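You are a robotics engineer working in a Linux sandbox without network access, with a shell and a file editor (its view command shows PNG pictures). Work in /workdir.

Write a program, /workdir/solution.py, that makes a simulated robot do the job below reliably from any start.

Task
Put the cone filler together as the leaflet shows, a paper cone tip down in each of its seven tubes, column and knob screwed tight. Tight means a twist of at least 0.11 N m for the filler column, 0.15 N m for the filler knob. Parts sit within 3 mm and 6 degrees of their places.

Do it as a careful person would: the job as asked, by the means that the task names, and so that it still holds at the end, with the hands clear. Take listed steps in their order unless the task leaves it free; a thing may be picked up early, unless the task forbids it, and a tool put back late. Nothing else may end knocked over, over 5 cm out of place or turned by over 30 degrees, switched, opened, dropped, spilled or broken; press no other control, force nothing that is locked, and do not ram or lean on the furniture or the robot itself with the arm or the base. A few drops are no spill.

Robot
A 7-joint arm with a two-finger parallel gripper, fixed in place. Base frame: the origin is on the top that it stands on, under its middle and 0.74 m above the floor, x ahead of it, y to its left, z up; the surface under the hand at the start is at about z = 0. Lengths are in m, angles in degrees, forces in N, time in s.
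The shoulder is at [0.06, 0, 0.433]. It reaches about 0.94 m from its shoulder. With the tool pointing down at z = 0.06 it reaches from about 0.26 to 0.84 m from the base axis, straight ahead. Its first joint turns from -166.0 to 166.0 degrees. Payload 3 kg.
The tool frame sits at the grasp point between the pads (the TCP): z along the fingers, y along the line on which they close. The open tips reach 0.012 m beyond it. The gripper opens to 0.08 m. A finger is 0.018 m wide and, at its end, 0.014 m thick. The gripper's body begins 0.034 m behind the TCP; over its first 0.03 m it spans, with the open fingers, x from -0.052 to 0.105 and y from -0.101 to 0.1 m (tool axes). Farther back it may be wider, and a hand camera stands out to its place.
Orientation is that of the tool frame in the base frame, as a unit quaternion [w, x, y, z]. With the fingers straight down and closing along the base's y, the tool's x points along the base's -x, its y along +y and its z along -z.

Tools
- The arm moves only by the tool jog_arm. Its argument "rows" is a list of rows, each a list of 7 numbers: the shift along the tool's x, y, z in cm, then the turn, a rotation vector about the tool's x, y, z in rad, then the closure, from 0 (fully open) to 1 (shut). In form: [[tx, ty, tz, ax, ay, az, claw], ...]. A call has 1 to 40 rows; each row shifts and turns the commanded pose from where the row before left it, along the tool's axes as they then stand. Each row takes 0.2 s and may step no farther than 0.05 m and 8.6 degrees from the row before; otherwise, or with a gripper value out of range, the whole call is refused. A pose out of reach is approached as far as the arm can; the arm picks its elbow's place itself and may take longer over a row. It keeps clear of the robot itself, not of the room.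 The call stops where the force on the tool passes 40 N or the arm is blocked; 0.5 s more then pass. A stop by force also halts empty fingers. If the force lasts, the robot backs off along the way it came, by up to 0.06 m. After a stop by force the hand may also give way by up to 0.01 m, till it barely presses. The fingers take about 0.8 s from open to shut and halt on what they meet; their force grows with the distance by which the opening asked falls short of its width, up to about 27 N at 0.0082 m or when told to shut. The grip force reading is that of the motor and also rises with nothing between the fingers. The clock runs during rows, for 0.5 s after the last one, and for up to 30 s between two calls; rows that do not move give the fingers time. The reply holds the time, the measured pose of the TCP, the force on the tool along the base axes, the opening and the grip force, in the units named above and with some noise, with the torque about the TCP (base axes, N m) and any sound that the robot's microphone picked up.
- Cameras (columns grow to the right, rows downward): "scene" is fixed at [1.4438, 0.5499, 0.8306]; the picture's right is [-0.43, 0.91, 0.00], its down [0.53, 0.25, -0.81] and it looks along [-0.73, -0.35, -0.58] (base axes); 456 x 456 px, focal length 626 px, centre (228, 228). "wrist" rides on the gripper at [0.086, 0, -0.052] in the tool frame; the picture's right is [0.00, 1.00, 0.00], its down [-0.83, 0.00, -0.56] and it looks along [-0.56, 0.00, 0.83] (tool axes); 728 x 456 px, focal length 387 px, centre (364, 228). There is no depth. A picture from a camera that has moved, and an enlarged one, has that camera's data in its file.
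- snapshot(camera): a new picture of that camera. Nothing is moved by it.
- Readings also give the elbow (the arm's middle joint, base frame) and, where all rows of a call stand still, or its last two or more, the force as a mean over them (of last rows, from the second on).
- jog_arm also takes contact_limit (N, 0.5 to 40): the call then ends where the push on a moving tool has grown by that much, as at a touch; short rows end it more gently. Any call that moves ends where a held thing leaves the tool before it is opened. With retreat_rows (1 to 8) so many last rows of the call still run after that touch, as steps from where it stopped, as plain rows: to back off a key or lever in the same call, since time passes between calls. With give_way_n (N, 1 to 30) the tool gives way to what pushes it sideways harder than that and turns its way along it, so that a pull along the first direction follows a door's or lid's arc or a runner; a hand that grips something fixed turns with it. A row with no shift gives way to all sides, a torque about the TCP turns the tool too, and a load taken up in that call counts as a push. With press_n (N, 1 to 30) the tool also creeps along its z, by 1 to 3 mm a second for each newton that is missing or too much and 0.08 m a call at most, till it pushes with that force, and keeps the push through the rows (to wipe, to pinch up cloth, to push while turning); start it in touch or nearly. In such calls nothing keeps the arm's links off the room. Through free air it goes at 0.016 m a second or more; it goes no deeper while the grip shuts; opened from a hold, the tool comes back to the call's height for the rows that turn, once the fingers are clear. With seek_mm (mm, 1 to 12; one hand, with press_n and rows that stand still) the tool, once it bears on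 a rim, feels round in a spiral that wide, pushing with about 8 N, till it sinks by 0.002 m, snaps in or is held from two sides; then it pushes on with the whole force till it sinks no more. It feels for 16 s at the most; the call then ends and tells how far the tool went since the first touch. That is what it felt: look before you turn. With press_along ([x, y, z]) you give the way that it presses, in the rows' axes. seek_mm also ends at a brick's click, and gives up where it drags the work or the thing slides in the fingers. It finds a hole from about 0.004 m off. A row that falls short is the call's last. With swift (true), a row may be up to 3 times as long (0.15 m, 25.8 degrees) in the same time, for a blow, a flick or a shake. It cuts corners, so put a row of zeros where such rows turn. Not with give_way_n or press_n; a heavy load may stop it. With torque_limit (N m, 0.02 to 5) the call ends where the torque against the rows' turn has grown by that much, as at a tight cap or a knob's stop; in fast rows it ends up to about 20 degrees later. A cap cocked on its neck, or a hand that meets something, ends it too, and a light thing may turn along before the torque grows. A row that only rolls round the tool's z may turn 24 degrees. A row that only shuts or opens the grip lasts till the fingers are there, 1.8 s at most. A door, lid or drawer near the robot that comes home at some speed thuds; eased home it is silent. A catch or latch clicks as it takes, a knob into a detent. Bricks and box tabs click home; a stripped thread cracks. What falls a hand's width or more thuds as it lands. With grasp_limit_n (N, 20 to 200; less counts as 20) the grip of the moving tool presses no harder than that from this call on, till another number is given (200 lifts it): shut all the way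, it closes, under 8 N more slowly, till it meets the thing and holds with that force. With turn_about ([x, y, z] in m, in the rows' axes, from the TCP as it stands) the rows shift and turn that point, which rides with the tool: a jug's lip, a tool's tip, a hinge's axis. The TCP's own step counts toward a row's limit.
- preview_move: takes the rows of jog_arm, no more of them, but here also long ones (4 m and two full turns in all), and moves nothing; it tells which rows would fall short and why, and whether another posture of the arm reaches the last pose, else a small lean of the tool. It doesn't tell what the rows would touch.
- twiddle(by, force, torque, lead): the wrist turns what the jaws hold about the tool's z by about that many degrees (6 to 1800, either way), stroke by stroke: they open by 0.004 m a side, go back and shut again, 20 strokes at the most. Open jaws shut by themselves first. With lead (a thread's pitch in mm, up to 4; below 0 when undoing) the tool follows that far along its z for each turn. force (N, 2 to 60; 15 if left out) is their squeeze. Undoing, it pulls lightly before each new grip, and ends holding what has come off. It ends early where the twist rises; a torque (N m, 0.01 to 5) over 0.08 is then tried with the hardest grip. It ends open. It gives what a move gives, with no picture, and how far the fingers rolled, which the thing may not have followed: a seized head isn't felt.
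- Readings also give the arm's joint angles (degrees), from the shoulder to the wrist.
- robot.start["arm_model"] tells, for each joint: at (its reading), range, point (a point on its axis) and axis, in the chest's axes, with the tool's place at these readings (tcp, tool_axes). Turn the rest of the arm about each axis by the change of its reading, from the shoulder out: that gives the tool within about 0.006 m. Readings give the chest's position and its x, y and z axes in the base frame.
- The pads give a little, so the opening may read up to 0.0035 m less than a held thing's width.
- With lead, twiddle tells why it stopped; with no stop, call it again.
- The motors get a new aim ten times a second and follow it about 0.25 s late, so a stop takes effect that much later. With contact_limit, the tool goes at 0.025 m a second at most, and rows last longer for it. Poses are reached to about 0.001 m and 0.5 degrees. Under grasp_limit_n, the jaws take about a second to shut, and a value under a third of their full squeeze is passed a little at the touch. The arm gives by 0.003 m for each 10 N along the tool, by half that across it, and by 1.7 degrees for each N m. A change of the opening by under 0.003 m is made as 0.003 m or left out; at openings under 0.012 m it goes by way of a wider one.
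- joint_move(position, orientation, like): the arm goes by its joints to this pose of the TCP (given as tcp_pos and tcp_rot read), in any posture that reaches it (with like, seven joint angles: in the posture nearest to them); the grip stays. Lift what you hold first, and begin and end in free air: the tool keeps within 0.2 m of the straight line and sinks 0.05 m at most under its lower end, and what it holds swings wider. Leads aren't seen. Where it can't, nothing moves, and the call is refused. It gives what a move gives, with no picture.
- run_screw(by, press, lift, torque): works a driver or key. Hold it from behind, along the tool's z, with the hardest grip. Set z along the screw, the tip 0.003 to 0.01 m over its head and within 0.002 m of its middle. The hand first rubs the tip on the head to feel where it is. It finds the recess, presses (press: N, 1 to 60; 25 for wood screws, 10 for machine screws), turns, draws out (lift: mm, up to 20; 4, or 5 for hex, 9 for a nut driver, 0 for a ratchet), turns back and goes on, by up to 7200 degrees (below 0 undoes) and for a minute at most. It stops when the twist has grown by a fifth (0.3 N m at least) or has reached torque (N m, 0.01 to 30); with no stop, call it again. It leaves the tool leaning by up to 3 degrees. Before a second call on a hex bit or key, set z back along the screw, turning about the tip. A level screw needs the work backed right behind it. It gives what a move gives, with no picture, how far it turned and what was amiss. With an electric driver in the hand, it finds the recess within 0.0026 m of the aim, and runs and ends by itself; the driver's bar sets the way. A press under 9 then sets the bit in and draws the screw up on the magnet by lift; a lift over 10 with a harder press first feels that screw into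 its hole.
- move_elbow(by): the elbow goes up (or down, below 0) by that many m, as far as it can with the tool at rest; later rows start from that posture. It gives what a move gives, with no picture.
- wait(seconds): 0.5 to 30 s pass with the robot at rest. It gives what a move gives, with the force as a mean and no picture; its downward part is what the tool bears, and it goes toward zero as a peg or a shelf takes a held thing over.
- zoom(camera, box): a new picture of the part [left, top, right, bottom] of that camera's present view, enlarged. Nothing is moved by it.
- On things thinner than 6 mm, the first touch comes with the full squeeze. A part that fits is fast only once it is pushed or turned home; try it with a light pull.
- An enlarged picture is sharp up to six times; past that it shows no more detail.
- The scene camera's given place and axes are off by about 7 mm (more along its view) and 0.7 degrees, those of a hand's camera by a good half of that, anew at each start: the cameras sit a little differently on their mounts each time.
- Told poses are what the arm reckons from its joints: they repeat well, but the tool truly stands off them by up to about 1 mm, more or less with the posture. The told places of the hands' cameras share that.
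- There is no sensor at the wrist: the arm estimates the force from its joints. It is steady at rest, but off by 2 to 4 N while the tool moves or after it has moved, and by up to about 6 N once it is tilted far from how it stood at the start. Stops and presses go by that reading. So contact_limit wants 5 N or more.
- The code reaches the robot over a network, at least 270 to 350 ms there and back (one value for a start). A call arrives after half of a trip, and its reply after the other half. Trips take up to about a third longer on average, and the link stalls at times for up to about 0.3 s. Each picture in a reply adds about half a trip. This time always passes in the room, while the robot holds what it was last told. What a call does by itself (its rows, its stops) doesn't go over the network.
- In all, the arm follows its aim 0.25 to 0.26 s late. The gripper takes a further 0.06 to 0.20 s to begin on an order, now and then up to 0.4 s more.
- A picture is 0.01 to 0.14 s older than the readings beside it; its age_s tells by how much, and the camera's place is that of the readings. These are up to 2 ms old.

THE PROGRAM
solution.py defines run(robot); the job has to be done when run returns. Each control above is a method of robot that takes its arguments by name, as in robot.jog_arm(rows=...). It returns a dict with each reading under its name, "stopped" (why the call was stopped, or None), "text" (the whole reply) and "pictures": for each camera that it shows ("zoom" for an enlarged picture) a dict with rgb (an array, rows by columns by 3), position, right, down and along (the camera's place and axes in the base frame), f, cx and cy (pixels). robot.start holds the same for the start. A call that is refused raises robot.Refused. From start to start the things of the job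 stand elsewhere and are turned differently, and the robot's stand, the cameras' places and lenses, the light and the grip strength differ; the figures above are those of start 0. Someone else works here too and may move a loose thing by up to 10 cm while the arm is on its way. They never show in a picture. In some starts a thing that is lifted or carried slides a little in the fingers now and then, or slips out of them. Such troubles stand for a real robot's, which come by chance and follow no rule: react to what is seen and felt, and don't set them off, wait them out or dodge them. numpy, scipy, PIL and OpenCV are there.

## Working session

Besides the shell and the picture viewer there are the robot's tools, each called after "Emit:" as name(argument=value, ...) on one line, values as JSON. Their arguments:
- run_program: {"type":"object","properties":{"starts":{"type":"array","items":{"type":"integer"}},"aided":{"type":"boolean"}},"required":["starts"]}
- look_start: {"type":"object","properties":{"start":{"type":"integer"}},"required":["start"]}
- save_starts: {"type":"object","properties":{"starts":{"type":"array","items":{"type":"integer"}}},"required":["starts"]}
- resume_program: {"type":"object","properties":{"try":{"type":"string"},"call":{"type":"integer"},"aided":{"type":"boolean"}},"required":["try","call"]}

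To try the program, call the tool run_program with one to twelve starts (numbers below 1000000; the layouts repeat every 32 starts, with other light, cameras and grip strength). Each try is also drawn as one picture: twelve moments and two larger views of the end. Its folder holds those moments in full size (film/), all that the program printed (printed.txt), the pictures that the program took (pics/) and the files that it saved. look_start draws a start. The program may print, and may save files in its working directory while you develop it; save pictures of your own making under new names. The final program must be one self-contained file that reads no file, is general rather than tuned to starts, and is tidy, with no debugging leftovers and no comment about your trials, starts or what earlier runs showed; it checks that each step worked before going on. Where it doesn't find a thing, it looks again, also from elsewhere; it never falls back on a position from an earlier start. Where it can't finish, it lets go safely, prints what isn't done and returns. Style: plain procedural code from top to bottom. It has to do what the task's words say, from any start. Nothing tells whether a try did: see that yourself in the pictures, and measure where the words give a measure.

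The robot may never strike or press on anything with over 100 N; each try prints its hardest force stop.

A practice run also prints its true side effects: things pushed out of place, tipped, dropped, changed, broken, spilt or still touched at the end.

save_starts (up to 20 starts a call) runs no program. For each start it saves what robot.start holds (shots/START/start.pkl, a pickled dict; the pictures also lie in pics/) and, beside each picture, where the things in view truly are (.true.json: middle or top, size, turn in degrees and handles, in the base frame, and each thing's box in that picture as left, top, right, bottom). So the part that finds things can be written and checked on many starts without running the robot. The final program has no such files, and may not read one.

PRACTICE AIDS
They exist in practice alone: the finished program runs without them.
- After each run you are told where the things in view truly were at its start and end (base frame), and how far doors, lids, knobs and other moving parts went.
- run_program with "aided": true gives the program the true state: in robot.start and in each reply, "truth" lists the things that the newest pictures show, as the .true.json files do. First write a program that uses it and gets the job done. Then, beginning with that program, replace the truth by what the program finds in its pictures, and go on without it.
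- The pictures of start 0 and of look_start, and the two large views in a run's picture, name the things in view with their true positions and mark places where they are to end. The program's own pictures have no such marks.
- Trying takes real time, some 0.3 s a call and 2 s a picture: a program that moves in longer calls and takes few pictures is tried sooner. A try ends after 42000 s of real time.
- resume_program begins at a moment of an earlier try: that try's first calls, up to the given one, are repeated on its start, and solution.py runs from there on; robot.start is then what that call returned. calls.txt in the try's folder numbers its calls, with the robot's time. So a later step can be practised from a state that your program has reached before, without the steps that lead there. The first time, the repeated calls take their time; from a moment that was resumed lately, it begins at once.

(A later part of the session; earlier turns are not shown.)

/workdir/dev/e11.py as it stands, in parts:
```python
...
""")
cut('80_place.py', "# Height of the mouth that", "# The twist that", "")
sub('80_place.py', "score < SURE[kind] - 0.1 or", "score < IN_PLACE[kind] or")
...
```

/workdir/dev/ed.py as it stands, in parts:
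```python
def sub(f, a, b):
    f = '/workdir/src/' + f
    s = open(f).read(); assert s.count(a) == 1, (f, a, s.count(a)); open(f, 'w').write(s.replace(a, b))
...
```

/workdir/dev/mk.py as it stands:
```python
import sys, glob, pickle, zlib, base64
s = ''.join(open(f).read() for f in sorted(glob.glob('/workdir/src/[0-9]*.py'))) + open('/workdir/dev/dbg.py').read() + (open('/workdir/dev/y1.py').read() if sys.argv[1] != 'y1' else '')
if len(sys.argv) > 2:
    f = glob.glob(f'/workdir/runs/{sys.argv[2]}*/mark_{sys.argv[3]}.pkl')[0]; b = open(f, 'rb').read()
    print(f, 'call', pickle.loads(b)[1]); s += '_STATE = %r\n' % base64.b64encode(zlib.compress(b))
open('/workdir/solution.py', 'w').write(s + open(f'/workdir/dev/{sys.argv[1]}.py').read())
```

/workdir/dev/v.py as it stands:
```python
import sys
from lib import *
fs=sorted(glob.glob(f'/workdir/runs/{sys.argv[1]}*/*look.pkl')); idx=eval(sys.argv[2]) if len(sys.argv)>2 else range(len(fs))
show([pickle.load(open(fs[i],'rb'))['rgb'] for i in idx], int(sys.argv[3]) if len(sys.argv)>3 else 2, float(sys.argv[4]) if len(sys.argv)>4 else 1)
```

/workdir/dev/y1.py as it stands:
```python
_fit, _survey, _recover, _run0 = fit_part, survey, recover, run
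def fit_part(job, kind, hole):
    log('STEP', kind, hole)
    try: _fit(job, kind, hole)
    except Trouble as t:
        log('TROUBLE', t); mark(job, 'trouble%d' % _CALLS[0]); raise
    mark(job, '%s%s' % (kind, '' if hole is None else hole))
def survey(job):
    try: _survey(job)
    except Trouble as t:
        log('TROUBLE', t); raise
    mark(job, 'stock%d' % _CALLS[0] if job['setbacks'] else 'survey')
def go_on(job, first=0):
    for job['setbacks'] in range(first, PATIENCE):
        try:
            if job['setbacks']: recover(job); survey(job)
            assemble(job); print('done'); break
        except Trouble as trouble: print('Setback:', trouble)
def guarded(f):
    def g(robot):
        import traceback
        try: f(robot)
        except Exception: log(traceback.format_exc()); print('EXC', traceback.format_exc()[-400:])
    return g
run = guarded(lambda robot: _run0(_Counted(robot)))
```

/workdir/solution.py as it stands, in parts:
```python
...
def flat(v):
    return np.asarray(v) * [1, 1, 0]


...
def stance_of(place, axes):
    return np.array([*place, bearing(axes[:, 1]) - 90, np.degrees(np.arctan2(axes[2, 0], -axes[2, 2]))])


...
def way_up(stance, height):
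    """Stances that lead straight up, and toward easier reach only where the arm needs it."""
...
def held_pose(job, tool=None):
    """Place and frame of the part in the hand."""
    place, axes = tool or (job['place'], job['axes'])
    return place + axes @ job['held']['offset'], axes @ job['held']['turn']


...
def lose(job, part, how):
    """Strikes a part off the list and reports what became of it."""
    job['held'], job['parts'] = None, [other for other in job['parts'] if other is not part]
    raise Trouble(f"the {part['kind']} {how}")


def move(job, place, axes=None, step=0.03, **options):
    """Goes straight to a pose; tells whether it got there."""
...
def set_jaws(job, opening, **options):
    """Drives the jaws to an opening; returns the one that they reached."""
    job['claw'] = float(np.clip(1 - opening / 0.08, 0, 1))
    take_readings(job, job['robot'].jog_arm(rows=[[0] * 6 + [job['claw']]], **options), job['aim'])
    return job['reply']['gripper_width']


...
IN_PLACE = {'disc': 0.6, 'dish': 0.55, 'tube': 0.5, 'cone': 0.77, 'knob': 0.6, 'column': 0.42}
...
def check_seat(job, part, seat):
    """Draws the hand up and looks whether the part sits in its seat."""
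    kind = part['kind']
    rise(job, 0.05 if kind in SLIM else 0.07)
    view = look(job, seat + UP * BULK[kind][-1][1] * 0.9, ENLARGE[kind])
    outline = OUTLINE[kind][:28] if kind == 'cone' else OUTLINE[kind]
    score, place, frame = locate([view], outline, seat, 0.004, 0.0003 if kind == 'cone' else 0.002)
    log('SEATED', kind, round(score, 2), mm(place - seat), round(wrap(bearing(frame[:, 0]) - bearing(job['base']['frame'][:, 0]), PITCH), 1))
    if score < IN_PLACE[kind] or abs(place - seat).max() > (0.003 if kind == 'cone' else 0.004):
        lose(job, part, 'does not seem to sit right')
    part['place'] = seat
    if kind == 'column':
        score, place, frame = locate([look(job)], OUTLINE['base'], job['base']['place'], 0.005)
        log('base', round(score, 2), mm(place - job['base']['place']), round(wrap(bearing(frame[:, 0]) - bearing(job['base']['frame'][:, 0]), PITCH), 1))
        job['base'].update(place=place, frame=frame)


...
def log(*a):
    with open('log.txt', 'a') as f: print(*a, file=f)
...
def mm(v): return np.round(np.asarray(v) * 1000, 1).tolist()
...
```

```bash
cd /workdir/dev && cat ed.py && python3 - <<'E'
from ed import *
sub('80_place', "if score < IN_PLACE[kind] or abs(place - seat)", "if score < IN_PLACE[kind] - 0.07 or abs(place - seat)")
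E
cat > y2.py <<'E'

_put = put_in
_DROPS = {}
def put_in(job, seat):
    kind = job['held']['kind']
    n = _DROPS[kind] = _DROPS.get(kind, 0) + 1
    if n == DROP_AT.get(kind):
        rng = np.random.default_rng(int(abs(job['base']['place'][0]) * 1e6) + len(kind) + SEED)
        h, share = rng.uniform(0.02, 0.14), max(0, rng.uniform(-0.6, 0.6))
        if share: h = 0.14
        for s in way_up(stance_of(*job['aim']), job['aim'][0][2] + h)[1:]: move(job, s[:3])
        if share: move(job, job['aim'][0] + flat(seat - job['aim'][0]) * share)
        log('DROP', kind, round(h, 3), round(share, 2), mm(held_pose(job)[0]))
        part = job['held']; job['held'] = None
        set_jaws(job, 0.03)
        lose(job, part, 'was dropped on purpose')
    return _put(job, seat)
DROP_AT, SEED = {'tube': 2, 'cone': 3}, 0
PATIENCE = 6
E
cd .. && python3 dev/mk.py y2 && tail -3 solution.py
```

```text
def sub(f, a, b):
    f = '/workdir/src/' + f
    s = open(f).read(); assert s.count(a) == 1, (f, a, s.count(a)); open(f, 'w').write(s.replace(a, b))
def cut(f, a, b, new):
    """replace from the text a up to (not including) the text b"""
    f = '/workdir/src/' + f
    s = open(f).read(); i = s.index(a); j = s.index(b, i + 1) if b else len(s)
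    open(f, 'w').write(s[:i] + new + s[j:])
    return _put(job, seat)
DROP_AT, SEED = {'tube': 2, 'cone': 3}, 0
PATIENCE = 6Traceback (most recent call last):
  File "<stdin>", line 2, in <module>
  File "/workdir/dev/ed.py", line 3, in sub
    s = open(f).read(); assert s.count(a) == 1, (f, a, s.count(a)); open(f, 'w').write(s.replace(a, b))
        ~~~~^^^
FileNotFoundError: [Errno 2] No such file or directory: '/workdir/src/80_place'
```

```bash
cd /workdir/dev && python3 - <<'E'
from ed import *
sub('80_place.py', "if score < IN_PLACE[kind] or abs(place - seat)", "if score < IN_PLACE[kind] - 0.07 or abs(place - seat)")
E
cd .. && python3 dev/mk.py y2 && python3 -c "import solution"
```

```text
(no output)
```

Emit:
run_program(starts=[12,13,14,15,32,36], aided=true)

```text
start 12: the program ran to its end; ended at 1298 s after 592 calls; force stops 0; side effects: none; picture: runs/042_start12/film.png
truly, at the start (base frame, m): filler base middle [0.428, -0.12, 0.017], turned 13.0 degrees; guide disc middle [0.216, 0.069, 0.011], turned -36.0 degrees; cone tube middle [0.104, -0.21, 0.059], turned -7.0 degrees; paper cone middle [0.614, -0.304, 0.061], turned 9.0 degrees; cone tube middle [0.146, -0.215, 0.059], turned -7.0 degrees; paper cone middle [0.655, -0.297, 0.061], turned 9.0 degrees; cone tube middle [0.187, -0.22, 0.059], turned -7.0 degrees; paper cone middle [0.697, -0.291, 0.061], turned 9.0 degrees; cone tube middle [0.229, -0.226, 0.059], turned -7.0 degrees; paper cone middle [0.738, -0.284, 0.061], turned 9.0 degrees; cone tube middle [0.131, -0.163, 0.059], turned -7.0 degrees; paper cone middle [0.627, -0.251, 0.061], turned 9.0 degrees; cone tube middle [0.173, -0.168, 0.059], turned -7.0 degrees; paper cone middle [0.668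, -0.245, 0.061], turned 9.0 degrees; cone tube middle [0.215, -0.174, 0.059], turned -7.0 degrees; paper cone middle [0.71, -0.238, 0.061], turned 9.0 degrees
truly, at the end (base frame, m): filler base middle [0.428, -0.12, 0.017], turned 12.0 degrees; guide disc middle [0.428, -0.121, 0.073], turned -43.0 degrees; cone tube middle [0.388, -0.137, 0.063], turned -23.0 degrees; paper cone middle [0.457, -0.089, 0.069], turned 86.0 degrees; cone tube middle [0.39, -0.1, 0.063], turned -101.0 degrees; paper cone middle [0.39, -0.1, 0.069], turned 9.0 degrees; cone tube middle [0.457, -0.089, 0.063], turned 122.0 degrees; paper cone middle [0.416, -0.161, 0.069], turned -60.0 degrees; cone tube middle [0.471, -0.123, 0.063], turned 20.0 degrees; paper cone middle [0.452, -0.156, 0.069], turned 36.0 degrees; cone tube middle [0.453, -0.156, 0.063], turned -47.0 degrees; paper cone middle [0.47, -0.124, 0.069], turned 3.0 degrees; cone tube middle [0.416, -0.161, 0.063], turned -36.0 degrees; paper cone middle [0.421, -0.078, 0.069], turned -13.0 degrees; paper cone middle [0.388, -0.138, 0.069], turned 139.0 degrees; filling dish middle [0.428, -0.12, 0.129], turned -49.0 degrees
Setback: the tube was dropped on purpose
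Setback: the cone was dropped on purpose
Setback: no cone was found
The cone filler is put together.

start 13: the program ran to its end; ended at 1325 s after 595 calls; force stops 0; side effects: none; picture: runs/042_start13/film.png
truly, at the start (base frame, m): filler base middle [0.507, 0.032, 0.017], turned 21.0 degrees; guide disc middle [0.701, -0.01, 0.011], turned 113.0 degrees; cone tube middle [0.852, 0.16, 0.059], turned 178.0 degrees; paper cone middle [0.322, 0.203, 0.061], turned 157.0 degrees; cone tube middle [0.81, 0.162, 0.059], turned 178.0 degrees; paper cone middle [0.284, 0.219, 0.061], turned 157.0 degrees; cone tube middle [0.768, 0.163, 0.059], turned 178.0 degrees; paper cone middle [0.245, 0.236, 0.061], turned 157.0 degrees; cone tube middle [0.726, 0.165, 0.059], turned 178.0 degrees; paper cone middle [0.206, 0.252, 0.061], turned 157.0 degrees; cone tube middle [0.829, 0.111, 0.059], turned 178.0 degrees; paper cone middle [0.283, 0.165, 0.061], turned 157.0 degrees; cone tube middle [0.787, 0.112, 0.059], turned 178.0 degrees; paper cone middle [0.244, 0.181, 0.061], turned 157.0 degrees; cone tube middle [0.745, 0.114, 0.059], turned 178.0 degrees; paper cone middle [0.206, 0.198, 0.061], turned 157.0 degrees
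truly, at the end (base frame, m): filler base middle [0.507, 0.032, 0.017], turned 21.0 degrees; guide disc middle [0.507, 0.032, 0.073], turned 72.0 degrees; cone tube middle [0.539, 0.003, 0.063], turned 10.0 degrees; paper cone middle [0.549, 0.037, 0.069], turned 157.0 degrees; cone tube middle [0.472, 0.008, 0.063], turned -84.0 degrees; paper cone middle [0.529, 0.068, 0.069], turned 141.0 degrees; cone tube middle [0.492, 0.072, 0.063], turned 164.0 degrees; paper cone middle [0.493, 0.071, 0.069], turned -170.0 degrees; cone tube middle [0.549, 0.038, 0.063], turned 26.0 degrees; paper cone middle [0.467, 0.046, 0.069], turned -175.0 degrees; cone tube middle [0.504, -0.01, 0.063], turned -131.0 degrees; paper cone middle [0.472, 0.008, 0.069], turned 61.0 degrees; cone tube middle [0.467, 0.045, 0.063], turned -4.0 degrees; paper cone middle [0.502, -0.01, 0.069], turned 107.0 degrees; cone tube middle [0.529, 0.069, 0.063], turned -110.0 degrees; paper cone middle [0.538, 0.002, 0.069], turned 103.0 degrees
Setback: the tube was dropped on purpose
Setback: the cone was dropped on purpose
Setback: no cone was found
The cone filler is put together.

start 14: the program ran to its end; ended at 1355 s after 606 calls; force stops 0; side effects: none; picture: runs/042_start14/film.png
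truly, at the start (base frame, m): filler base middle [0.026, -0.507, 0.017], turned -83.0 degrees; guide disc middle [-0.014, -0.797, 0.011], turned -113.0 degrees; cone tube middle [0.186, -0.845, 0.059], turned 78.0 degrees; paper cone middle [0.243, -0.377, 0.061], turned 77.0 degrees; cone tube middle [0.195, -0.804, 0.059], turned 78.0 degrees; paper cone middle [0.252, -0.336, 0.061], turned 77.0 degrees; cone tube middle [0.203, -0.763, 0.059], turned 78.0 degrees; paper cone middle [0.261, -0.295, 0.061], turned 77.0 degrees; cone tube middle [0.212, -0.722, 0.059], turned 78.0 degrees; paper cone middle [0.27, -0.254, 0.061], turned 77.0 degrees; cone tube middle [0.142, -0.814, 0.059], turned 78.0 degrees; paper cone middle [0.199, -0.345, 0.061], turned 77.0 degrees; cone tube middle [0.15, -0.773, 0.059], turned 78.0 degrees; paper cone middle [0.208, -0.304, 0.061], turned 77.0 degrees; cone tube middle [0.159, -0.732, 0.059], turned 78.0 degrees; paper cone middle [0.217, -0.263, 0.061], turned 77.0 degrees
truly, at the end (base frame, m): filler base middle [0.026, -0.507, 0.017], turned -83.0 degrees; guide disc middle [0.026, -0.507, 0.073], turned 120.0 degrees; cone tube middle [0.056, -0.538, 0.063], turned -136.0 degrees; paper cone middle [0.069, -0.503, 0.069], turned 29.0 degrees; cone tube middle [-0.011, -0.529, 0.063], turned -84.0 degrees; paper cone middle [0.049, -0.47, 0.069], turned 41.0 degrees; cone tube middle [0.013, -0.466, 0.063], turned 168.0 degrees; paper cone middle [-0.015, -0.493, 0.069], turned -9.0 degrees; cone tube middle [0.068, -0.503, 0.063], turned 29.0 degrees; paper cone middle [0.022, -0.549, 0.069], turned 32.0 degrees; cone tube middle [0.02, -0.549, 0.063], turned -134.0 degrees; paper cone middle [0.012, -0.465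, 0.069], turned 132.0 degrees; cone tube middle [-0.014, -0.492, 0.063], turned -179.0 degrees; paper cone middle [-0.01, -0.53, 0.069], turned 43.0 degrees; paper cone middle [0.055, -0.538, 0.069], turned 33.0 degrees; filling dish middle [0.026, -0.507, 0.129], turned -89.0 degrees
Setback: the tube slipped out of the fingers
Setback: the tube was dropped on purpose
Setback: the cone was dropped on purpose
The cone filler is put together.

start 15: the program ran to its end; ended at 983 s after 454 calls; force stops 0; side effects: none; picture: runs/042_start15/film.png
truly, at the start (base frame, m): filler base middle [0.479, 0.09, 0.017], turned -160.0 degrees; guide disc middle [0.67, -0.017, 0.011], turned 106.0 degrees; cone tube middle [0.831, 0.218, 0.059], turned 173.0 degrees; paper cone middle [0.31, 0.188, 0.061], turned -163.0 degrees; cone tube middle [0.789, 0.224, 0.059], turned 173.0 degrees; paper cone middle [0.269, 0.176, 0.061], turned -163.0 degrees; cone tube middle [0.748, 0.229, 0.059], turned 173.0 degrees; paper cone middle [0.229, 0.163, 0.061], turned -163.0 degrees; cone tube middle [0.706, 0.234, 0.059], turned 173.0 degrees; paper cone middle [0.189, 0.151, 0.061], turned -163.0 degrees; cone tube middle [0.804, 0.171, 0.059], turned 173.0 degrees; paper cone middle [0.304, 0.134, 0.061], turned -163.0 degrees; cone tube middle [0.762, 0.177, 0.059], turned 173.0 degrees; paper cone middle [0.264, 0.122, 0.061], turned -163.0 degrees; cone tube middle [0.721, 0.182, 0.059], turned 173.0 degrees; paper cone middle [0.224, 0.109, 0.061], turned -163.0 degrees
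truly, at the end (base frame, m): filler base middle [0.479, 0.09, 0.017], turned -160.0 degrees; guide disc middle [0.479, 0.09, 0.073], turned 97.0 degrees; cone tube middle [0.493, 0.05, 0.063], turned 7.0 degrees; paper cone middle [0.31, 0.188, 0.061], turned -163.0 degrees; cone tube middle [0.456, 0.054, 0.063], turned -88.0 degrees; paper cone middle [0.269, 0.176, 0.061], turned -163.0 degrees; cone tube middle [0.448, 0.12, 0.063], turned -9.0 degrees; paper cone middle [0.229, 0.163, 0.061], turned -163.0 degrees; cone tube middle [0.564, 0.09, 0.009], turned 170.0 degrees; paper cone middle [0.189, 0.151, 0.061], turned -163.0 degrees; cone tube middle [0.436, 0.084, 0.063], turned 136.0 degrees; paper cone middle [0.304, 0.134, 0.061], turned -163.0 degrees; cone tube middle [0.483, 0.133, 0.063], turned 177.0 degrees; paper cone middle [0.264, 0.122, 0.061], turned -163.0 degrees; cone tube middle [0.514, 0.114, 0.063], turned -22.0 degrees; paper cone middle [0.224, 0.109, 0.061], turned -163.0 degrees
Setback: the tube was dropped on purpose
Setback: no tube was found
Setback: no tube was found
Setback: no tube was found
Setback: no tube was found
Setback: no tube was found
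Not done: tube 7, cone 1, cone 2, cone 3, cone 4, cone 5, cone 6, cone 7, dish, knob

start 32: the program ran to its end; ended at 1177 s after 572 calls; force stops 0; side effects: none; picture: runs/042_start32/film.png
truly, at the start (base frame, m): filler base middle [0.488, 0.069, 0.017], turned 178.0 degrees; guide disc middle [0.732, 0.034, 0.011], turned 113.0 degrees; cone tube middle [0.822, 0.222, 0.059], turned -175.0 degrees; paper cone middle [0.339, 0.272, 0.061], turned -177.0 degrees; cone tube middle [0.78, 0.219, 0.059], turned -175.0 degrees; paper cone middle [0.297, 0.27, 0.061], turned -177.0 degrees; cone tube middle [0.738, 0.215, 0.059], turned -175.0 degrees; paper cone middle [0.255, 0.268, 0.061], turned -177.0 degrees; cone tube middle [0.696, 0.212, 0.059], turned -175.0 degrees; paper cone middle [0.213, 0.266, 0.061], turned -177.0 degrees; cone tube middle [0.805, 0.17, 0.059], turned -175.0 degrees; paper cone middle [0.32, 0.221, 0.061], turned -177.0 degrees; cone tube middle [0.763, 0.167, 0.059], turned -175.0 degrees; paper cone middle [0.278, 0.219, 0.061], turned -177.0 degrees; cone tube middle [0.721, 0.164, 0.059], turned -175.0 degrees; paper cone middle [0.236, 0.217, 0.061], turned -177.0 degrees
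truly, at the end (base frame, m): filler base middle [0.488, 0.069, 0.017], turned 178.0 degrees; guide disc middle [0.488, 0.069, 0.073], turned 77.0 degrees; cone tube middle [0.521, 0.042, 0.063], turned 17.0 degrees; paper cone middle [0.53, 0.077, 0.069], turned 160.0 degrees; cone tube middle [0.454, 0.043, 0.063], turned -78.0 degrees; paper cone middle [0.506, 0.106, 0.069], turned -140.0 degrees; cone tube middle [0.47, 0.108, 0.063], turned -10.0 degrees; paper cone middle [0.255, 0.268, 0.061], turned -177.0 degrees; cone tube middle [0.53, 0.078, 0.063], turned -149.0 degrees; paper cone middle [0.213, 0.266, 0.061], turned -177.0 degrees; cone tube middle [0.487, 0.026, 0.063], turned -136.0 degrees; paper cone middle [0.271, 0.117, 0.004], turned -107.0 degrees; cone tube middle [0.446, 0.079, 0.063], turned 3.0 degrees; paper cone middle [0.278, 0.219, 0.061], turned -177.0 degrees; cone tube middle [0.507, 0.107, 0.063], turned -133.0 degrees; paper cone middle [0.236, 0.217, 0.061], turned -177.0 degrees
Setback: the tube was dropped on purpose
Setback: the tube is not where it was
Setback: the tube is not where it was
Setback: the cone was dropped on purpose
Setback: the cone is not where it was
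Setback: no cone was found
Not done: cone 3, cone 4, cone 5, cone 6, cone 7, dish, knob

start 36: the program ran to its end; ended at 1491 s after 689 calls; force stops 0; side effects: none; picture: runs/042_start36/film.png
truly, at the start (base frame, m): filler base middle [0.275, 0.399, 0.017], turned 137.0 degrees; guide disc middle [0.487, 0.457, 0.011], turned 31.0 degrees; cone tube middle [0.434, 0.642, 0.059], turned -145.0 degrees; paper cone middle [0.089, 0.34, 0.061], turned -155.0 degrees; cone tube middle [0.4, 0.618, 0.059], turned -145.0 degrees; paper cone middle [0.051, 0.322, 0.061], turned -155.0 degrees; cone tube middle [0.365, 0.594, 0.059], turned -145.0 degrees; paper cone middle [0.013, 0.304, 0.061], turned -155.0 degrees; cone tube middle [0.331, 0.57, 0.059], turned -145.0 degrees; paper cone middle [-0.025, 0.286, 0.061], turned -155.0 degrees; cone tube middle [0.445, 0.589, 0.059], turned -145.0 degrees; paper cone middle [0.092, 0.286, 0.061], turned -155.0 degrees; cone tube middle [0.411, 0.565, 0.059], turned -145.0 degrees; paper cone middle [0.054, 0.268, 0.061], turned -155.0 degrees; cone tube middle [0.376, 0.541, 0.059], turned -145.0 degrees; paper cone middle [0.016, 0.25, 0.061], turned -155.0 degrees
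truly, at the end (base frame, m): filler base middle [0.275, 0.399, 0.017], turned 137.0 degrees; guide disc middle [0.275, 0.399, 0.073], turned 31.0 degrees; cone tube middle [0.311, 0.376, 0.063], turned -23.0 degrees; paper cone middle [0.316, 0.414, 0.069], turned -153.0 degrees; cone tube middle [0.28, 0.356, 0.063], turned 127.0 degrees; paper cone middle [0.29, 0.439, 0.069], turned -135.0 degrees; paper cone middle [0.312, 0.376, 0.069], turned -7.0 degrees; cone tube middle [0.29, 0.439, 0.063], turned -100.0 degrees; paper cone middle [0.254, 0.437, 0.069], turned 153.0 degrees; cone tube middle [0.245, 0.369, 0.063], turned 173.0 degrees; paper cone middle [0.234, 0.405, 0.069], turned -102.0 degrees; cone tube middle [0.253, 0.436, 0.063], turned 31.0 degrees; paper cone middle [0.246, 0.369, 0.069], turned -40.0 degrees; cone tube middle [0.316, 0.413, 0.063], turned -100.0 degrees; paper cone middle [0.279, 0.357, 0.069], turned 90.0 degrees; filling dish middle [0.275, 0.399, 0.129], turned -26.0 degrees
Setback: the tube was dropped on purpose
Setback: the tube slipped out of the fingers
Setback: the cone was dropped on purpose
Setback: no cone was found
Setback: the cone does not seem to sit right
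The cone filler is put together.
```

```bash
cd /workdir; for r in runs/042*; do echo == $r; grep -E "^(DROP|TROUBLE|stray|cheapest|tube \[|cone \[|NOT IN|STEP.*(dish))|SLID|OFF" $r/log.txt | cut -c1-150 | sed -e 's/ \[\[.*//' ; done
```

```text
== runs/042_start12
tube [0.7, 0.7, 0.69, 0.69, 0.67, 0.42]
cone [0.8, 0.79, 0.72, 0.71, 0.54, 0.47, 0.43, 0.38, 0.37, 0.35]
tube [0.86, 0.86, 0.83, 0.79, 0.76, 0.73, 0.73, 0.46, 0.45, 0.3, 0.25, 0.25, 0.21]
cone [0.88, 0.88, 0.87, 0.84, 0.84, 0.84, 0.83, 0.19, 0.13]
  true filler base [0.3, 1.5, 128.2] tilt 0 OFF
  true filler base [-0.4, -0.6, 94.5] tilt 0 OFF
DROP tube 0.117 0 [186.4, -220.4, 157.9]
TROUBLE the tube was dropped on purpose
tube [0.69, 0.67, 0.53, 0.39, 0.36, 0.33]
cone [0.84, 0.76, 0.73, 0.7, 0.7, 0.67, 0.66, 0.4, 0.32, 0.29, 0.26]
tube [0.9, 0.88, 0.86, 0.85, 0.84, 0.77, 0.64, 0.45, 0.43, 0.26, 0.22, 0.22]
cone [0.89, 0.87, 0.87, 0.85, 0.83, 0.83, 0.79, 0.22]
DROP cone 0.117 0 [668.6, -244.7, 158.8]
TROUBLE the cone was dropped on purpose
cone [0.39, 0.36, 0.36, 0.34, 0.34, 0.34, 0.32, 0.3]
stray cone 0.36 0.3 [588.1, -72.4, 54.5] False
stray cone 0.35 0.27 [686.1, 44.6, 54.5] False
TROUBLE no cone was found
cone [0.8, 0.8, 0.48, 0.43, 0.38, 0.37, 0.37, 0.37, 0.36, 0.35, 0.33]
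cone [0.87, 0.86, 0.85, 0.84, 0.83]
STEP dish None
  true guide disc [0.0, -1.5, 115.4] tilt 0 OFF
  true guide disc [1.6, -0.1, 114.4] tilt 0 OFF
== runs/042_start13
tube [0.62, 0.58, 0.57, 0.5, 0.4, 0.33, 0.29]
cone [0.74, 0.71, 0.67, 0.51, 0.44, 0.37, 0.36, 0.36, 0.33, 0.32, 0.32, 0.31, 0.3]
tube [0.79, 0.7, 0.69, 0.66, 0.61, 0.6, 0.25, 0.22, 0.19, 0.17, 0.16]
cone [0.79, 0.77, 0.76, 0.76, 0.76, 0.75, 0.69, 0.23, 0.21]
stray tube 0.4 0.1 [873.9, 170.3, 9.4] 6
stray tube 0.34 0.0 [933.0, 186.7, 9.4] 7
stray tube 0.34 0.19 [677.1, 26.3, 52.5] False
  true filler base [-1.2, -0.4, 128.0] tilt 0 OFF
  true filler base [-0.7, 1.5, 95.2] tilt 0 OFF
DROP tube 0.112 0 [745.6, 112.2, 152.7]
TROUBLE the tube was dropped on purpose
tube [0.58, 0.54, 0.5, 0.5, 0.45, 0.38, 0.34, 0.31]
cone [0.74, 0.69, 0.69, 0.6, 0.59, 0.55, 0.47, 0.35, 0.33, 0.31, 0.3]
tube [0.76, 0.74, 0.67, 0.65, 0.65, 0.61, 0.26, 0.24, 0.23, 0.2, 0.18, 0.16]
cone [0.78, 0.78, 0.77, 0.7, 0.7, 0.69, 0.69]
DROP cone 0.112 0 [245.2, 234.7, 153.3]
TROUBLE the cone was dropped on purpose
cone [0.38, 0.33, 0.32, 0.31, 0.31, 0.31, 0.3, 0.3]
TROUBLE no cone was found
cone [0.67, 0.64, 0.58, 0.44, 0.38, 0.34, 0.32, 0.29]
cone [0.82, 0.76, 0.75, 0.74, 0.72]
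STEP dish None
  true guide disc [-14.9, 1.3, 113.8] tilt 0 OFF
  true guide disc [-1.2, -0.9, 114.4] tilt 0 OFF
== runs/042_start14
tube [0.67, 0.63, 0.6, 0.59, 0.57, 0.54, 0.34, 0.31, 0.3]
cone [0.69, 0.69, 0.62, 0.62, 0.59, 0.54, 0.39, 0.38, 0.37, 0.31, 0.29, 0.27]
tube [0.77, 0.76, 0.73, 0.71, 0.7, 0.66, 0.64, 0.3, 0.23, 0.19, 0.19, 0.19]
cone [0.86, 0.86, 0.83, 0.8, 0.8, 0.73, 0.73, 0.23, 0.08]
  true filler base [-0.1, 1.2, 128.3] tilt 0 OFF
  true filler base [-0.2, 0.0, 167.7] tilt 0 OFF
held column 2 score 0.62 moved [-0.5, -0.4, 35.7] turned [ 0.1 -0.2  0. ] offset [-0.8, -0.4, 132.9] SLID
  true filler base [-1.7, 2.0, 127.7] tilt 0 OFF
  true filler base [-1.0, 0.4, 95.3] tilt 0 OFF
TROUBLE the tube slipped out of the fingers
tube [0.59, 0.59, 0.58, 0.54, 0.52, 0.36, 0.35, 0.31]
cone [0.68, 0.67, 0.64, 0.59, 0.58, 0.55, 0.51, 0.42, 0.32, 0.28, 0.28]
tube [0.77, 0.77, 0.71, 0.68, 0.66, 0.65, 0.59, 0.24, 0.23, 0.21, 0.2, 0.19, 0.18]
cone [0.84, 0.81, 0.8, 0.8, 0.78, 0.77, 0.76, 0.17]
DROP tube 0.13 0 [157.7, -732.0, 169.7]
TROUBLE the tube was dropped on purpose
tube [0.65, 0.64, 0.64, 0.63, 0.61, 0.57, 0.27, 0.26, 0.25]
cone [0.65, 0.52, 0.39, 0.37, 0.33, 0.32, 0.31, 0.3, 0.3, 0.29, 0.29, 0.26]
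tube [0.76, 0.76, 0.74, 0.72, 0.7, 0.67, 0.31, 0.24, 0.23, 0.22, 0.18, 0.16]
cone [0.85, 0.83, 0.82, 0.78, 0.76, 0.75, 0.68, 0.21]
DROP cone 0.13 0 [198.1, -345.1, 170.7]
TROUBLE the cone was dropped on purpose
cone [0.69, 0.64, 0.61, 0.56, 0.4, 0.32, 0.32, 0.31, 0.29, 0.29]
cone [0.82, 0.76, 0.76, 0.75, 0.72, 0.2, 0.18, 0.16]
STEP dish None
  true guide disc [0.6, 0.3, 114.7] tilt 0 OFF
  true guide disc [-0.2, 1.8, 114.6] tilt 0 OFF
== runs/042_start15
tube [0.61, 0.6, 0.6, 0.54, 0.31]
cone [0.66, 0.64, 0.63, 0.62, 0.59, 0.5, 0.41, 0.38, 0.36, 0.33, 0.3]
tube [0.82, 0.75, 0.75, 0.74, 0.69, 0.62, 0.61, 0.29, 0.24, 0.23, 0.23, 0.19]
cone [0.83, 0.76, 0.75, 0.68, 0.67, 0.66, 0.64, 0.23, 0.19]
  true filler base [-0.7, -0.7, 128.3] tilt 0 OFF
  true filler base [-0.7, 1.3, 95.0] tilt 0 OFF
DROP tube 0.14 0.53 [588.1, 179.8, 180.8]
TROUBLE the tube was dropped on purpose
tube [0.58, 0.55, 0.51, 0.49, 0.34, 0.32, 0.29]
cone [0.63, 0.63, 0.61, 0.56, 0.52, 0.51, 0.5, 0.33, 0.31, 0.3, 0.29]
tube [0.84, 0.77, 0.7, 0.68, 0.65, 0.43, 0.33, 0.3, 0.26, 0.23, 0.17, 0.16]
cone [0.83, 0.79, 0.77, 0.71, 0.69, 0.67, 0.67, 0.37]
stray tube 0.44 0.43 [564.0, 88.4, 9.4] -98
stray tube 0.39 0.29 [311.6, -39.1, 52.5] False
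stray tube 0.34 0.17 [665.1, 220.9, 52.5] False
stray tube 0.34 0.22 [502.9, -173.2, 52.5] False
stray tube 0.33 0.17 [602.7, -176.7, 52.5] False
held tube 2 score 0.52 moved [-0.6, -0.6, 2.6] turned [ 0.5 -0.1  0.1] offset [-25.1, -0.6, 99.1] SLID
  true cone tube [1.4, 0.4, -2.5] tilt 0 OFF
TROUBLE no tube was found
tube [0.37]
cone [0.61, 0.52, 0.42, 0.42, 0.41, 0.36, 0.33, 0.31, 0.28]
cone [0.78, 0.76, 0.74, 0.74, 0.73, 0.7, 0.65]
stray tube 0.44 0.42 [563.9, 88.4, 9.4] -98
stray tube 0.35 0.32 [262.1, 120.5, 52.5] False
TROUBLE no tube was found
tube [0.47]
cone [0.67, 0.65, 0.61, 0.61, 0.59, 0.58, 0.41, 0.4, 0.37, 0.35, 0.34, 0.3]
tube [0.39, 0.38, 0.36, 0.34, 0.31]
cone [0.77, 0.76, 0.76, 0.73, 0.7, 0.61, 0.59, 0.21, 0.19, 0.18]
stray tube 0.5 0.22 [678.5, 171.5, 52.5] False
stray tube 0.49 0.18 [664.4, 220.6, 52.5] False
stray tube 0.44 0.42 [564.0, 88.4, 9.4] -98
stray tube 0.36 0.16 [315.2, -36.5, 52.5] False
TROUBLE no tube was found
tube [0.44]
cone [0.6, 0.6, 0.58, 0.55, 0.54, 0.52, 0.52, 0.43, 0.33, 0.32, 0.31, 0.3]
tube [0.44, 0.38, 0.38, 0.37, 0.36, 0.35, 0.34]
cone [0.84, 0.82, 0.77, 0.7, 0.69, 0.65, 0.63, 0.38, 0.26]
stray tube 0.43 0.42 [564.0, 88.4, 9.4] -98
stray tube 0.39 0.25 [666.4, 218.8, 52.5] False
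TROUBLE no tube was found
tube [0.33]
cone [0.6, 0.56, 0.48, 0.44, 0.4, 0.39, 0.33, 0.33, 0.32, 0.31, 0.3, 0.3]
cone [0.76, 0.75, 0.75, 0.75, 0.69, 0.68, 0.65, 0.18, 0.17]
stray tube 0.44 0.42 [564.0, 88.4, 9.4] -98
stray tube 0.35 0.23 [677.2, 174.5, 52.5] False
stray tube 0.34 0.3 [261.4, 120.7, 52.5] False
TROUBLE no tube was found
== runs/042_start32
tube [0.81, 0.81, 0.72, 0.48, 0.35, 0.34]
cone [0.79, 0.78, 0.76, 0.75, 0.75, 0.73, 0.7, 0.44, 0.38, 0.35, 0.32, 0.3, 0.3]
tube [0.81, 0.77, 0.77, 0.76, 0.76, 0.69, 0.69, 0.19, 0.19, 0.18, 0.18, 0.16, 0.14]
cone [0.86, 0.86, 0.85, 0.83, 0.78, 0.78, 0.77, 0.29, 0.21, 0.18, 0.18, 0.17]
  true filler base [-0.7, 0.4, 127.6] tilt 0 OFF
  true filler base [-0.4, -0.2, 94.9] tilt 0 OFF
DROP tube 0.14 0.24 [668.2, 149.5, 180.7]
TROUBLE the tube was dropped on purpose
tube [0.65, 0.64, 0.52, 0.46, 0.4, 0.28]
cone [0.78, 0.74, 0.74, 0.73, 0.72, 0.7, 0.64, 0.47, 0.42, 0.35, 0.3, 0.3]
tube [0.84, 0.81, 0.81, 0.8, 0.73, 0.28, 0.28, 0.26, 0.21, 0.17, 0.15, 0.14]
cone [0.85, 0.85, 0.84, 0.82, 0.78, 0.77, 0.77, 0.3, 0.22, 0.18, 0.16]
stray tube 0.53 0.87 [695.3, 87.7, 9.4] -51
cheapest [(1.0, [0.72, 0.06, 0.02, -51.5, 30.0]), (1.5, [0.72, 0.06, 0.02, -51.5, 35.0])]
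cheapest [(1.0, [0.72, 0.06, 0.02, -51.5, 30.0]), (1.5, [0.72, 0.06, 0.02, -51.5, 35.0])]
TROUBLE the tube is not where it was
tube [0.74, 0.68, 0.63, 0.36, 0.29, 0.26, 0.26, 0.24, 0.23, 0.23, 0.21]
cone [0.75, 0.71, 0.64, 0.47, 0.4, 0.37, 0.32, 0.31, 0.31, 0.31, 0.3, 0.29]
tube [0.85, 0.83, 0.81, 0.8, 0.74, 0.28, 0.28, 0.22, 0.21, 0.2, 0.19, 0.15]
cone [0.81, 0.81, 0.8, 0.8, 0.79, 0.78, 0.75, 0.25, 0.22, 0.19, 0.18, 0.18]
stray tube 0.61 0.9 [695.2, 87.8, 9.4] -51
cheapest [(1.0, [0.72, 0.06, 0.02, -51.5, 30.0]), (1.5, [0.72, 0.06, 0.02, -51.5, 35.0])]
cheapest [(1.0, [0.72, 0.06, 0.02, -51.5, 30.0]), (1.5, [0.72, 0.06, 0.02, -51.5, 35.0])]
TROUBLE the tube is not where it was
tube [0.66, 0.47, 0.46, 0.34, 0.33, 0.33, 0.33, 0.32, 0.3]
cone [0.74, 0.68, 0.67, 0.67, 0.67, 0.65, 0.65, 0.45, 0.35, 0.33, 0.32, 0.32, 0.32]
tube [0.78, 0.77, 0.75, 0.7, 0.7, 0.3, 0.29, 0.22, 0.21, 0.2, 0.18, 0.17]
cone [0.86, 0.85, 0.84, 0.81, 0.81, 0.79, 0.76, 0.29, 0.21, 0.19, 0.18, 0.16, 0.16, 0.13]
stray tube 0.55 0.9 [695.2, 88.5, 9.4] -51
cheapest [(1.0, [0.72, 0.06, 0.02, -51.5, 30.0]), (1.5, [0.72, 0.06, 0.02, -51.5, 35.0])]
cheapest [(1.0, [0.72, 0.06, 0.02, -51.5, 30.0]), (1.5, [0.72, 0.06, 0.02, -51.5, 35.0])]
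cheapest [(1.7, [0.57, -0.06, 0.09, -162.93, -60.04]), (1.8, [0.61, -0.05, 0.09, -173.39, -60.04])]
held tube 2 score 0.34 moved [-10.8, 0.0, -5.8] turned [ 0.  -1.3 -0.1] offset [67.2, 0.0, 47.5] SLID
DROP cone 0.14 0.24 [356.2, 192.9, 179.7]
TROUBLE the cone was dropped on purpose
cone [0.79, 0.74, 0.67, 0.67, 0.47, 0.41, 0.35, 0.3, 0.29]
cone [0.83, 0.8, 0.75, 0.73, 0.22]
stray cone 0.37 0.54 [270.1, 117.0, 5.6] 162
stray cone 0.35 0.33 [256.6, 115.9, 54.5] False
stray cone 0.34 0.86 [309.5, 15.1, 54.5] False
TROUBLE the cone is not where it was
cone [0.47, 0.47, 0.43, 0.35, 0.34, 0.33, 0.31, 0.31, 0.31, 0.31, 0.3]
cone [0.28, 0.27, 0.27, 0.25, 0.25, 0.25, 0.24]
stray cone 0.37 0.55 [269.3, 117.7, 5.6] 163
stray cone 0.37 0.28 [692.5, -123.0, 54.5] False
stray cone 0.35 0.1 [325.8, 101.0, 54.5] False
stray cone 0.33 0.41 [243.7, 124.2, 5.6] 164
stray cone 0.33 0.22 [431.4, -179.1, 54.5] False
TROUBLE no cone was found
== runs/042_start36
tube [0.68, 0.68, 0.66, 0.65, 0.65, 0.6, 0.39]
cone [0.65, 0.64, 0.64, 0.63, 0.63, 0.6, 0.55, 0.4, 0.34, 0.33]
tube [0.84, 0.83, 0.77, 0.75, 0.74, 0.73, 0.67, 0.27, 0.22, 0.22]
cone [0.84, 0.79, 0.74, 0.73, 0.72, 0.71, 0.68, 0.22, 0.19, 0.17]
  true filler base [0.1, -0.0, 128.0] tilt 0 OFF
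  true filler base [-0.2, 0.1, 94.9] tilt 0 OFF
DROP tube 0.14 0.34 [317.2, 525.4, 181.8]
TROUBLE the tube was dropped on purpose
tube [0.7, 0.69, 0.68, 0.68, 0.61, 0.34]
cone [0.67, 0.55, 0.55, 0.48, 0.47, 0.47, 0.44, 0.43, 0.42, 0.39, 0.38, 0.36, 0.33]
tube [0.85, 0.81, 0.79, 0.76, 0.73, 0.43, 0.43, 0.29, 0.23]
cone [0.84, 0.78, 0.75, 0.75, 0.72, 0.71, 0.68, 0.22, 0.19, 0.17]
stray tube 0.55 0.84 [316.7, 524.9, 52.5] False
TROUBLE the tube slipped out of the fingers
tube [0.69, 0.54, 0.51, 0.32, 0.31, 0.27, 0.27]
cone [0.59, 0.53, 0.41, 0.4, 0.37, 0.36, 0.36, 0.33, 0.32, 0.31, 0.31, 0.3]
tube [0.86, 0.85, 0.78, 0.7, 0.45, 0.41, 0.35, 0.3]
cone [0.86, 0.79, 0.77, 0.72, 0.68, 0.66, 0.65, 0.3, 0.22, 0.16]
DROP cone 0.14 0.34 [94.3, 348.9, 180.4]
TROUBLE the cone was dropped on purpose
cone [0.68, 0.59, 0.57, 0.56, 0.42, 0.39, 0.36, 0.33]
cone [0.82, 0.78, 0.73, 0.6, 0.25, 0.25, 0.24, 0.15]
stray cone 0.33 0.34 [502.4, 303.7, 54.5] False
TROUBLE no cone was found
cone [0.43, 0.41, 0.4, 0.37, 0.36, 0.33, 0.32]
cone [0.35, 0.34, 0.3, 0.3, 0.28, 0.28, 0.22]
stray cone 0.65 0.7 [162.6, 353.0, 5.6] -10
cheapest [(115645491.6, [0.2, 0.35, 0.02, -9.5, 40.0]), (124485062.0, [0.2, 0.35, 0.02, -9.5, 30.0])]
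cheapest [(96.9, [0.16, 0.35, 0.02, -9.5, -15.0]), (130.6, [0.16, 0.35, 0.01, -9.5, 0.0])]
cheapest [(1.5, [0.48, 0.43, 0.02, 60.0, -15.0]), (2.7, [0.47, 0.47, 0.02, 30.0, -15.0])]
cheapest [(0.8, [0.5, 0.46, 0.02, 59.74, 30.0]), (1.1, [0.5, 0.46, 0.02, 59.74, 35.0])]
held cone 2 score 0.44 moved [-0.5, 0.1, 3.9] turned [-0.  -1.8  0. ] offset [75.8, 0.1, 60.2] SLID
TROUBLE the cone does not seem to sit right
STEP dish None
  true guide disc [-66.9, -0.8, 93.3] tilt 0 OFF
  true guide disc [0.6, -0.1, 114.2] tilt 0 OFF
```

```bash
cd /workdir && grep -n -E "^(DROP|TROUBLE|stray|sight|  look|dish \[|knob \[)" runs/042_start32/log.txt | sed -n '/DROP tube/,$p' | awk -F: '{print $2}' | tr '\n' ' ' | sed -e 's/  look//g' | cut -c1-3800; echo; grep -n -E "^(DROP|TROUBLE|  look)" runs/042_start12/log.txt | sed -n '/DROP cone/,$p' | awk -F: '{print $2}' | tr '\n' ' ' | cut -c1-600
```

```text
DROP tube 0.14 0.24 [668.2, 149.5, 180.7] TROUBLE the tube was dropped on purpose  33  34  35  36  37  38  39 dish [0.87, 0.25, 0.22, 0.17, 0.17, 0.16, 0.12] [[271.9, 47.1, 0.0]] knob [0.77] [[403.2, -51.6, 0.0]]  40  41  42  43  44  45 stray tube 0.53 0.87 [695.3, 87.7, 9.4] -51  46 sight tube 0.88 [0.0, 0.7, 0.0] [662.6, 129.5, 9.4]  47 sight tube 0.86 [66.8, -83.6, 0.0] [729.4, 45.9, 9.4] TROUBLE the tube is not where it was  48  49  50  51  52  53  54 dish [0.87, 0.27, 0.18, 0.16, 0.15, 0.12, 0.1] [[271.9, 46.4, 0.0]] knob [0.9, 0.4, 0.38, 0.36] [[402.6, -51.6, 0.0]]  55  56  57  58  59  60 stray tube 0.61 0.9 [695.2, 87.8, 9.4] -51  61 sight tube 0.88 [0.7, -0.7, 0.0] [663.2, 128.2, 9.4]  62 sight tube 0.87 [67.5, -84.3, 0.0] [730.7, 43.9, 9.4] TROUBLE the tube is not where it was  63  64  65  66  67  68  69 dish [0.86, 0.21, 0.2, 0.2, 0.18, 0.17, 0.13] [[272.6, 46.4, 0.0]] knob [0.91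, 0.44] [[404.0, -50.9, 0.0]]  70  71  72  73  74  75 stray tube 0.55 0.9 [695.2, 88.5, 9.4] -51  76 sight tube 0.88 [0.0, 0.0, 0.0] [662.5, 129.6, 9.4]  77 sight tube 0.86 [-1.4, 2.1, 0.0] [661.1, 131.7, 9.4]  78  79  80 sight tube 0.71 [1.8, 1.1, -0.0] [568.7, -61.3, -0.0]  81 sight tube 0.69 [-0.1, 0.7, -0.0] [568.6, -60.6, -0.0]  82  83  84  85 sight tube 0.84 [0.8, -0.1, 0.0] [738.6, 215.4, 6.0]  86 sight tube 0.76 [-0.5, 0.3, -0.0] [738.0, 215.8, 6.0]  87  88  89  90 sight tube 0.8 [0.3, -0.2, 0.0] [762.8, 167.3, 6.0]  91 sight tube 0.68 [-0.2, -0.1, -0.0] [762.6, 167.2, 6.0]  92  93  94  95 sight tube 0.69 [0.4, -0.1, 0.0] [780.1, 218.7, 6.0]  96 sight tube 0.69 [-0.5, -0.3, -0.0] [779.7, 218.5, 6.0]  97  98  99  100 sight tube 0.79 [0.2, -0.1, -0.0] [804.5, 170.7, 6.0]  101 sight tube 0.76 [0.3, -0.3, 0.0] [804.8, 170.4, 6.0]  102  103  104  105 sight tube 0.79 [0.0, -0.0, 0.0] [821.8, 222.2, 6.0]  106 sight tube 0.72 [-0.4, -0.1, 0.0] [821.3, 222.2, 6.0]  107  108  109  110 sight cone 0.91 [-0.3, 0.3, -0.0] [338.9, 272.2, 6.0]  111 sight cone 0.88 [-0.1, -0.1, -0.0] [338.8, 272.1, 6.0]  112  113  114 sight cone 0.87 [-0.4, -0.4, -0.0] [296.8, 270.2, 6.0]  115 sight cone 0.85 [0.1, 0.1, 0.0] [296.9, 270.3, 6.0]  116  117  118 sight cone 0.88 [-0.7, -0.1, -0.0] [319.7, 221.1, 6.0]  119 sight cone 0.89 [0.5, 0.3, -0.0] [320.2, 221.4, 6.0] DROP cone 0.14 0.24 [356.2, 192.9, 179.7] TROUBLE the cone was dropped on purpose  120  121  122  123  124  125  126 dish [0.86, 0.2, 0.17, 0.17, 0.14, 0.13, 0.13] [[271.9, 46.4, 0.0]] knob [0.77, 0.4, 0.38, 0.38] [[403.9, -51.6, 0.0]]  127  128  129  130 stray cone 0.37 0.54 [270.1, 117.0, 5.6] 162  131  132 stray cone 0.35 0.33 [256.6, 115.9, 54.5] False  133  134 stray cone 0.34 0.86 [309.5, 15.1, 54.5] False  135 sight cone 0.12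 [15.4, -10.2, 0.0] [324.9, 4.9, 0.0] TROUBLE the cone is not where it was  136  137  138  139  140  141  142 dish [0.87, 0.26, 0.21, 0.17, 0.15, 0.13, 0.11] [[271.9, 46.4, 0.0]] knob [0.9, 0.39, 0.38, 0.36, 0.31, 0.31] [[402.6, -51.6, 0.0]]  143  144  145  146 stray cone 0.37 0.55 [269.3, 117.7, 5.6] 163  147  148 stray cone 0.37 0.28 [692.5, -123.0, 54.5] False  149  150 stray cone 0.35 0.1 [325.8, 101.0, 54.5] False  151  152 stray cone 0.33 0.41 [243.7, 124.2, 5.6] 164  153  154 stray cone 0.33 0.22 [431.4, -179.1, 54.5] False TROUBLE no cone was found 

DROP cone 0.117 0 [668.6, -244.7, 158.8] TROUBLE the cone was dropped on purpose   look 84   look 85   look 86   look 87   look 88   look 89   look 90   look 91   look 92   look 93   look 94 TROUBLE no cone was found   look 95   look 96   look 97   look 98   look 99   look 100   look 101   look 102   look 103   look 104   look 105   look 106   look 107   look 108   look 109   look 110   look 111   look 112   look 113   look 114   look 115   look 116   look 117   look 118   look 119   look 120   look 121   look 122   look 123   look 124   look 125   look 126   look 127   look 128   look 129   l
```

```bash
cd /workdir/dev && python3 v.py 042_start32 "[44,45,46,47,129,130]" 2 1
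```

```text
(no output)
```

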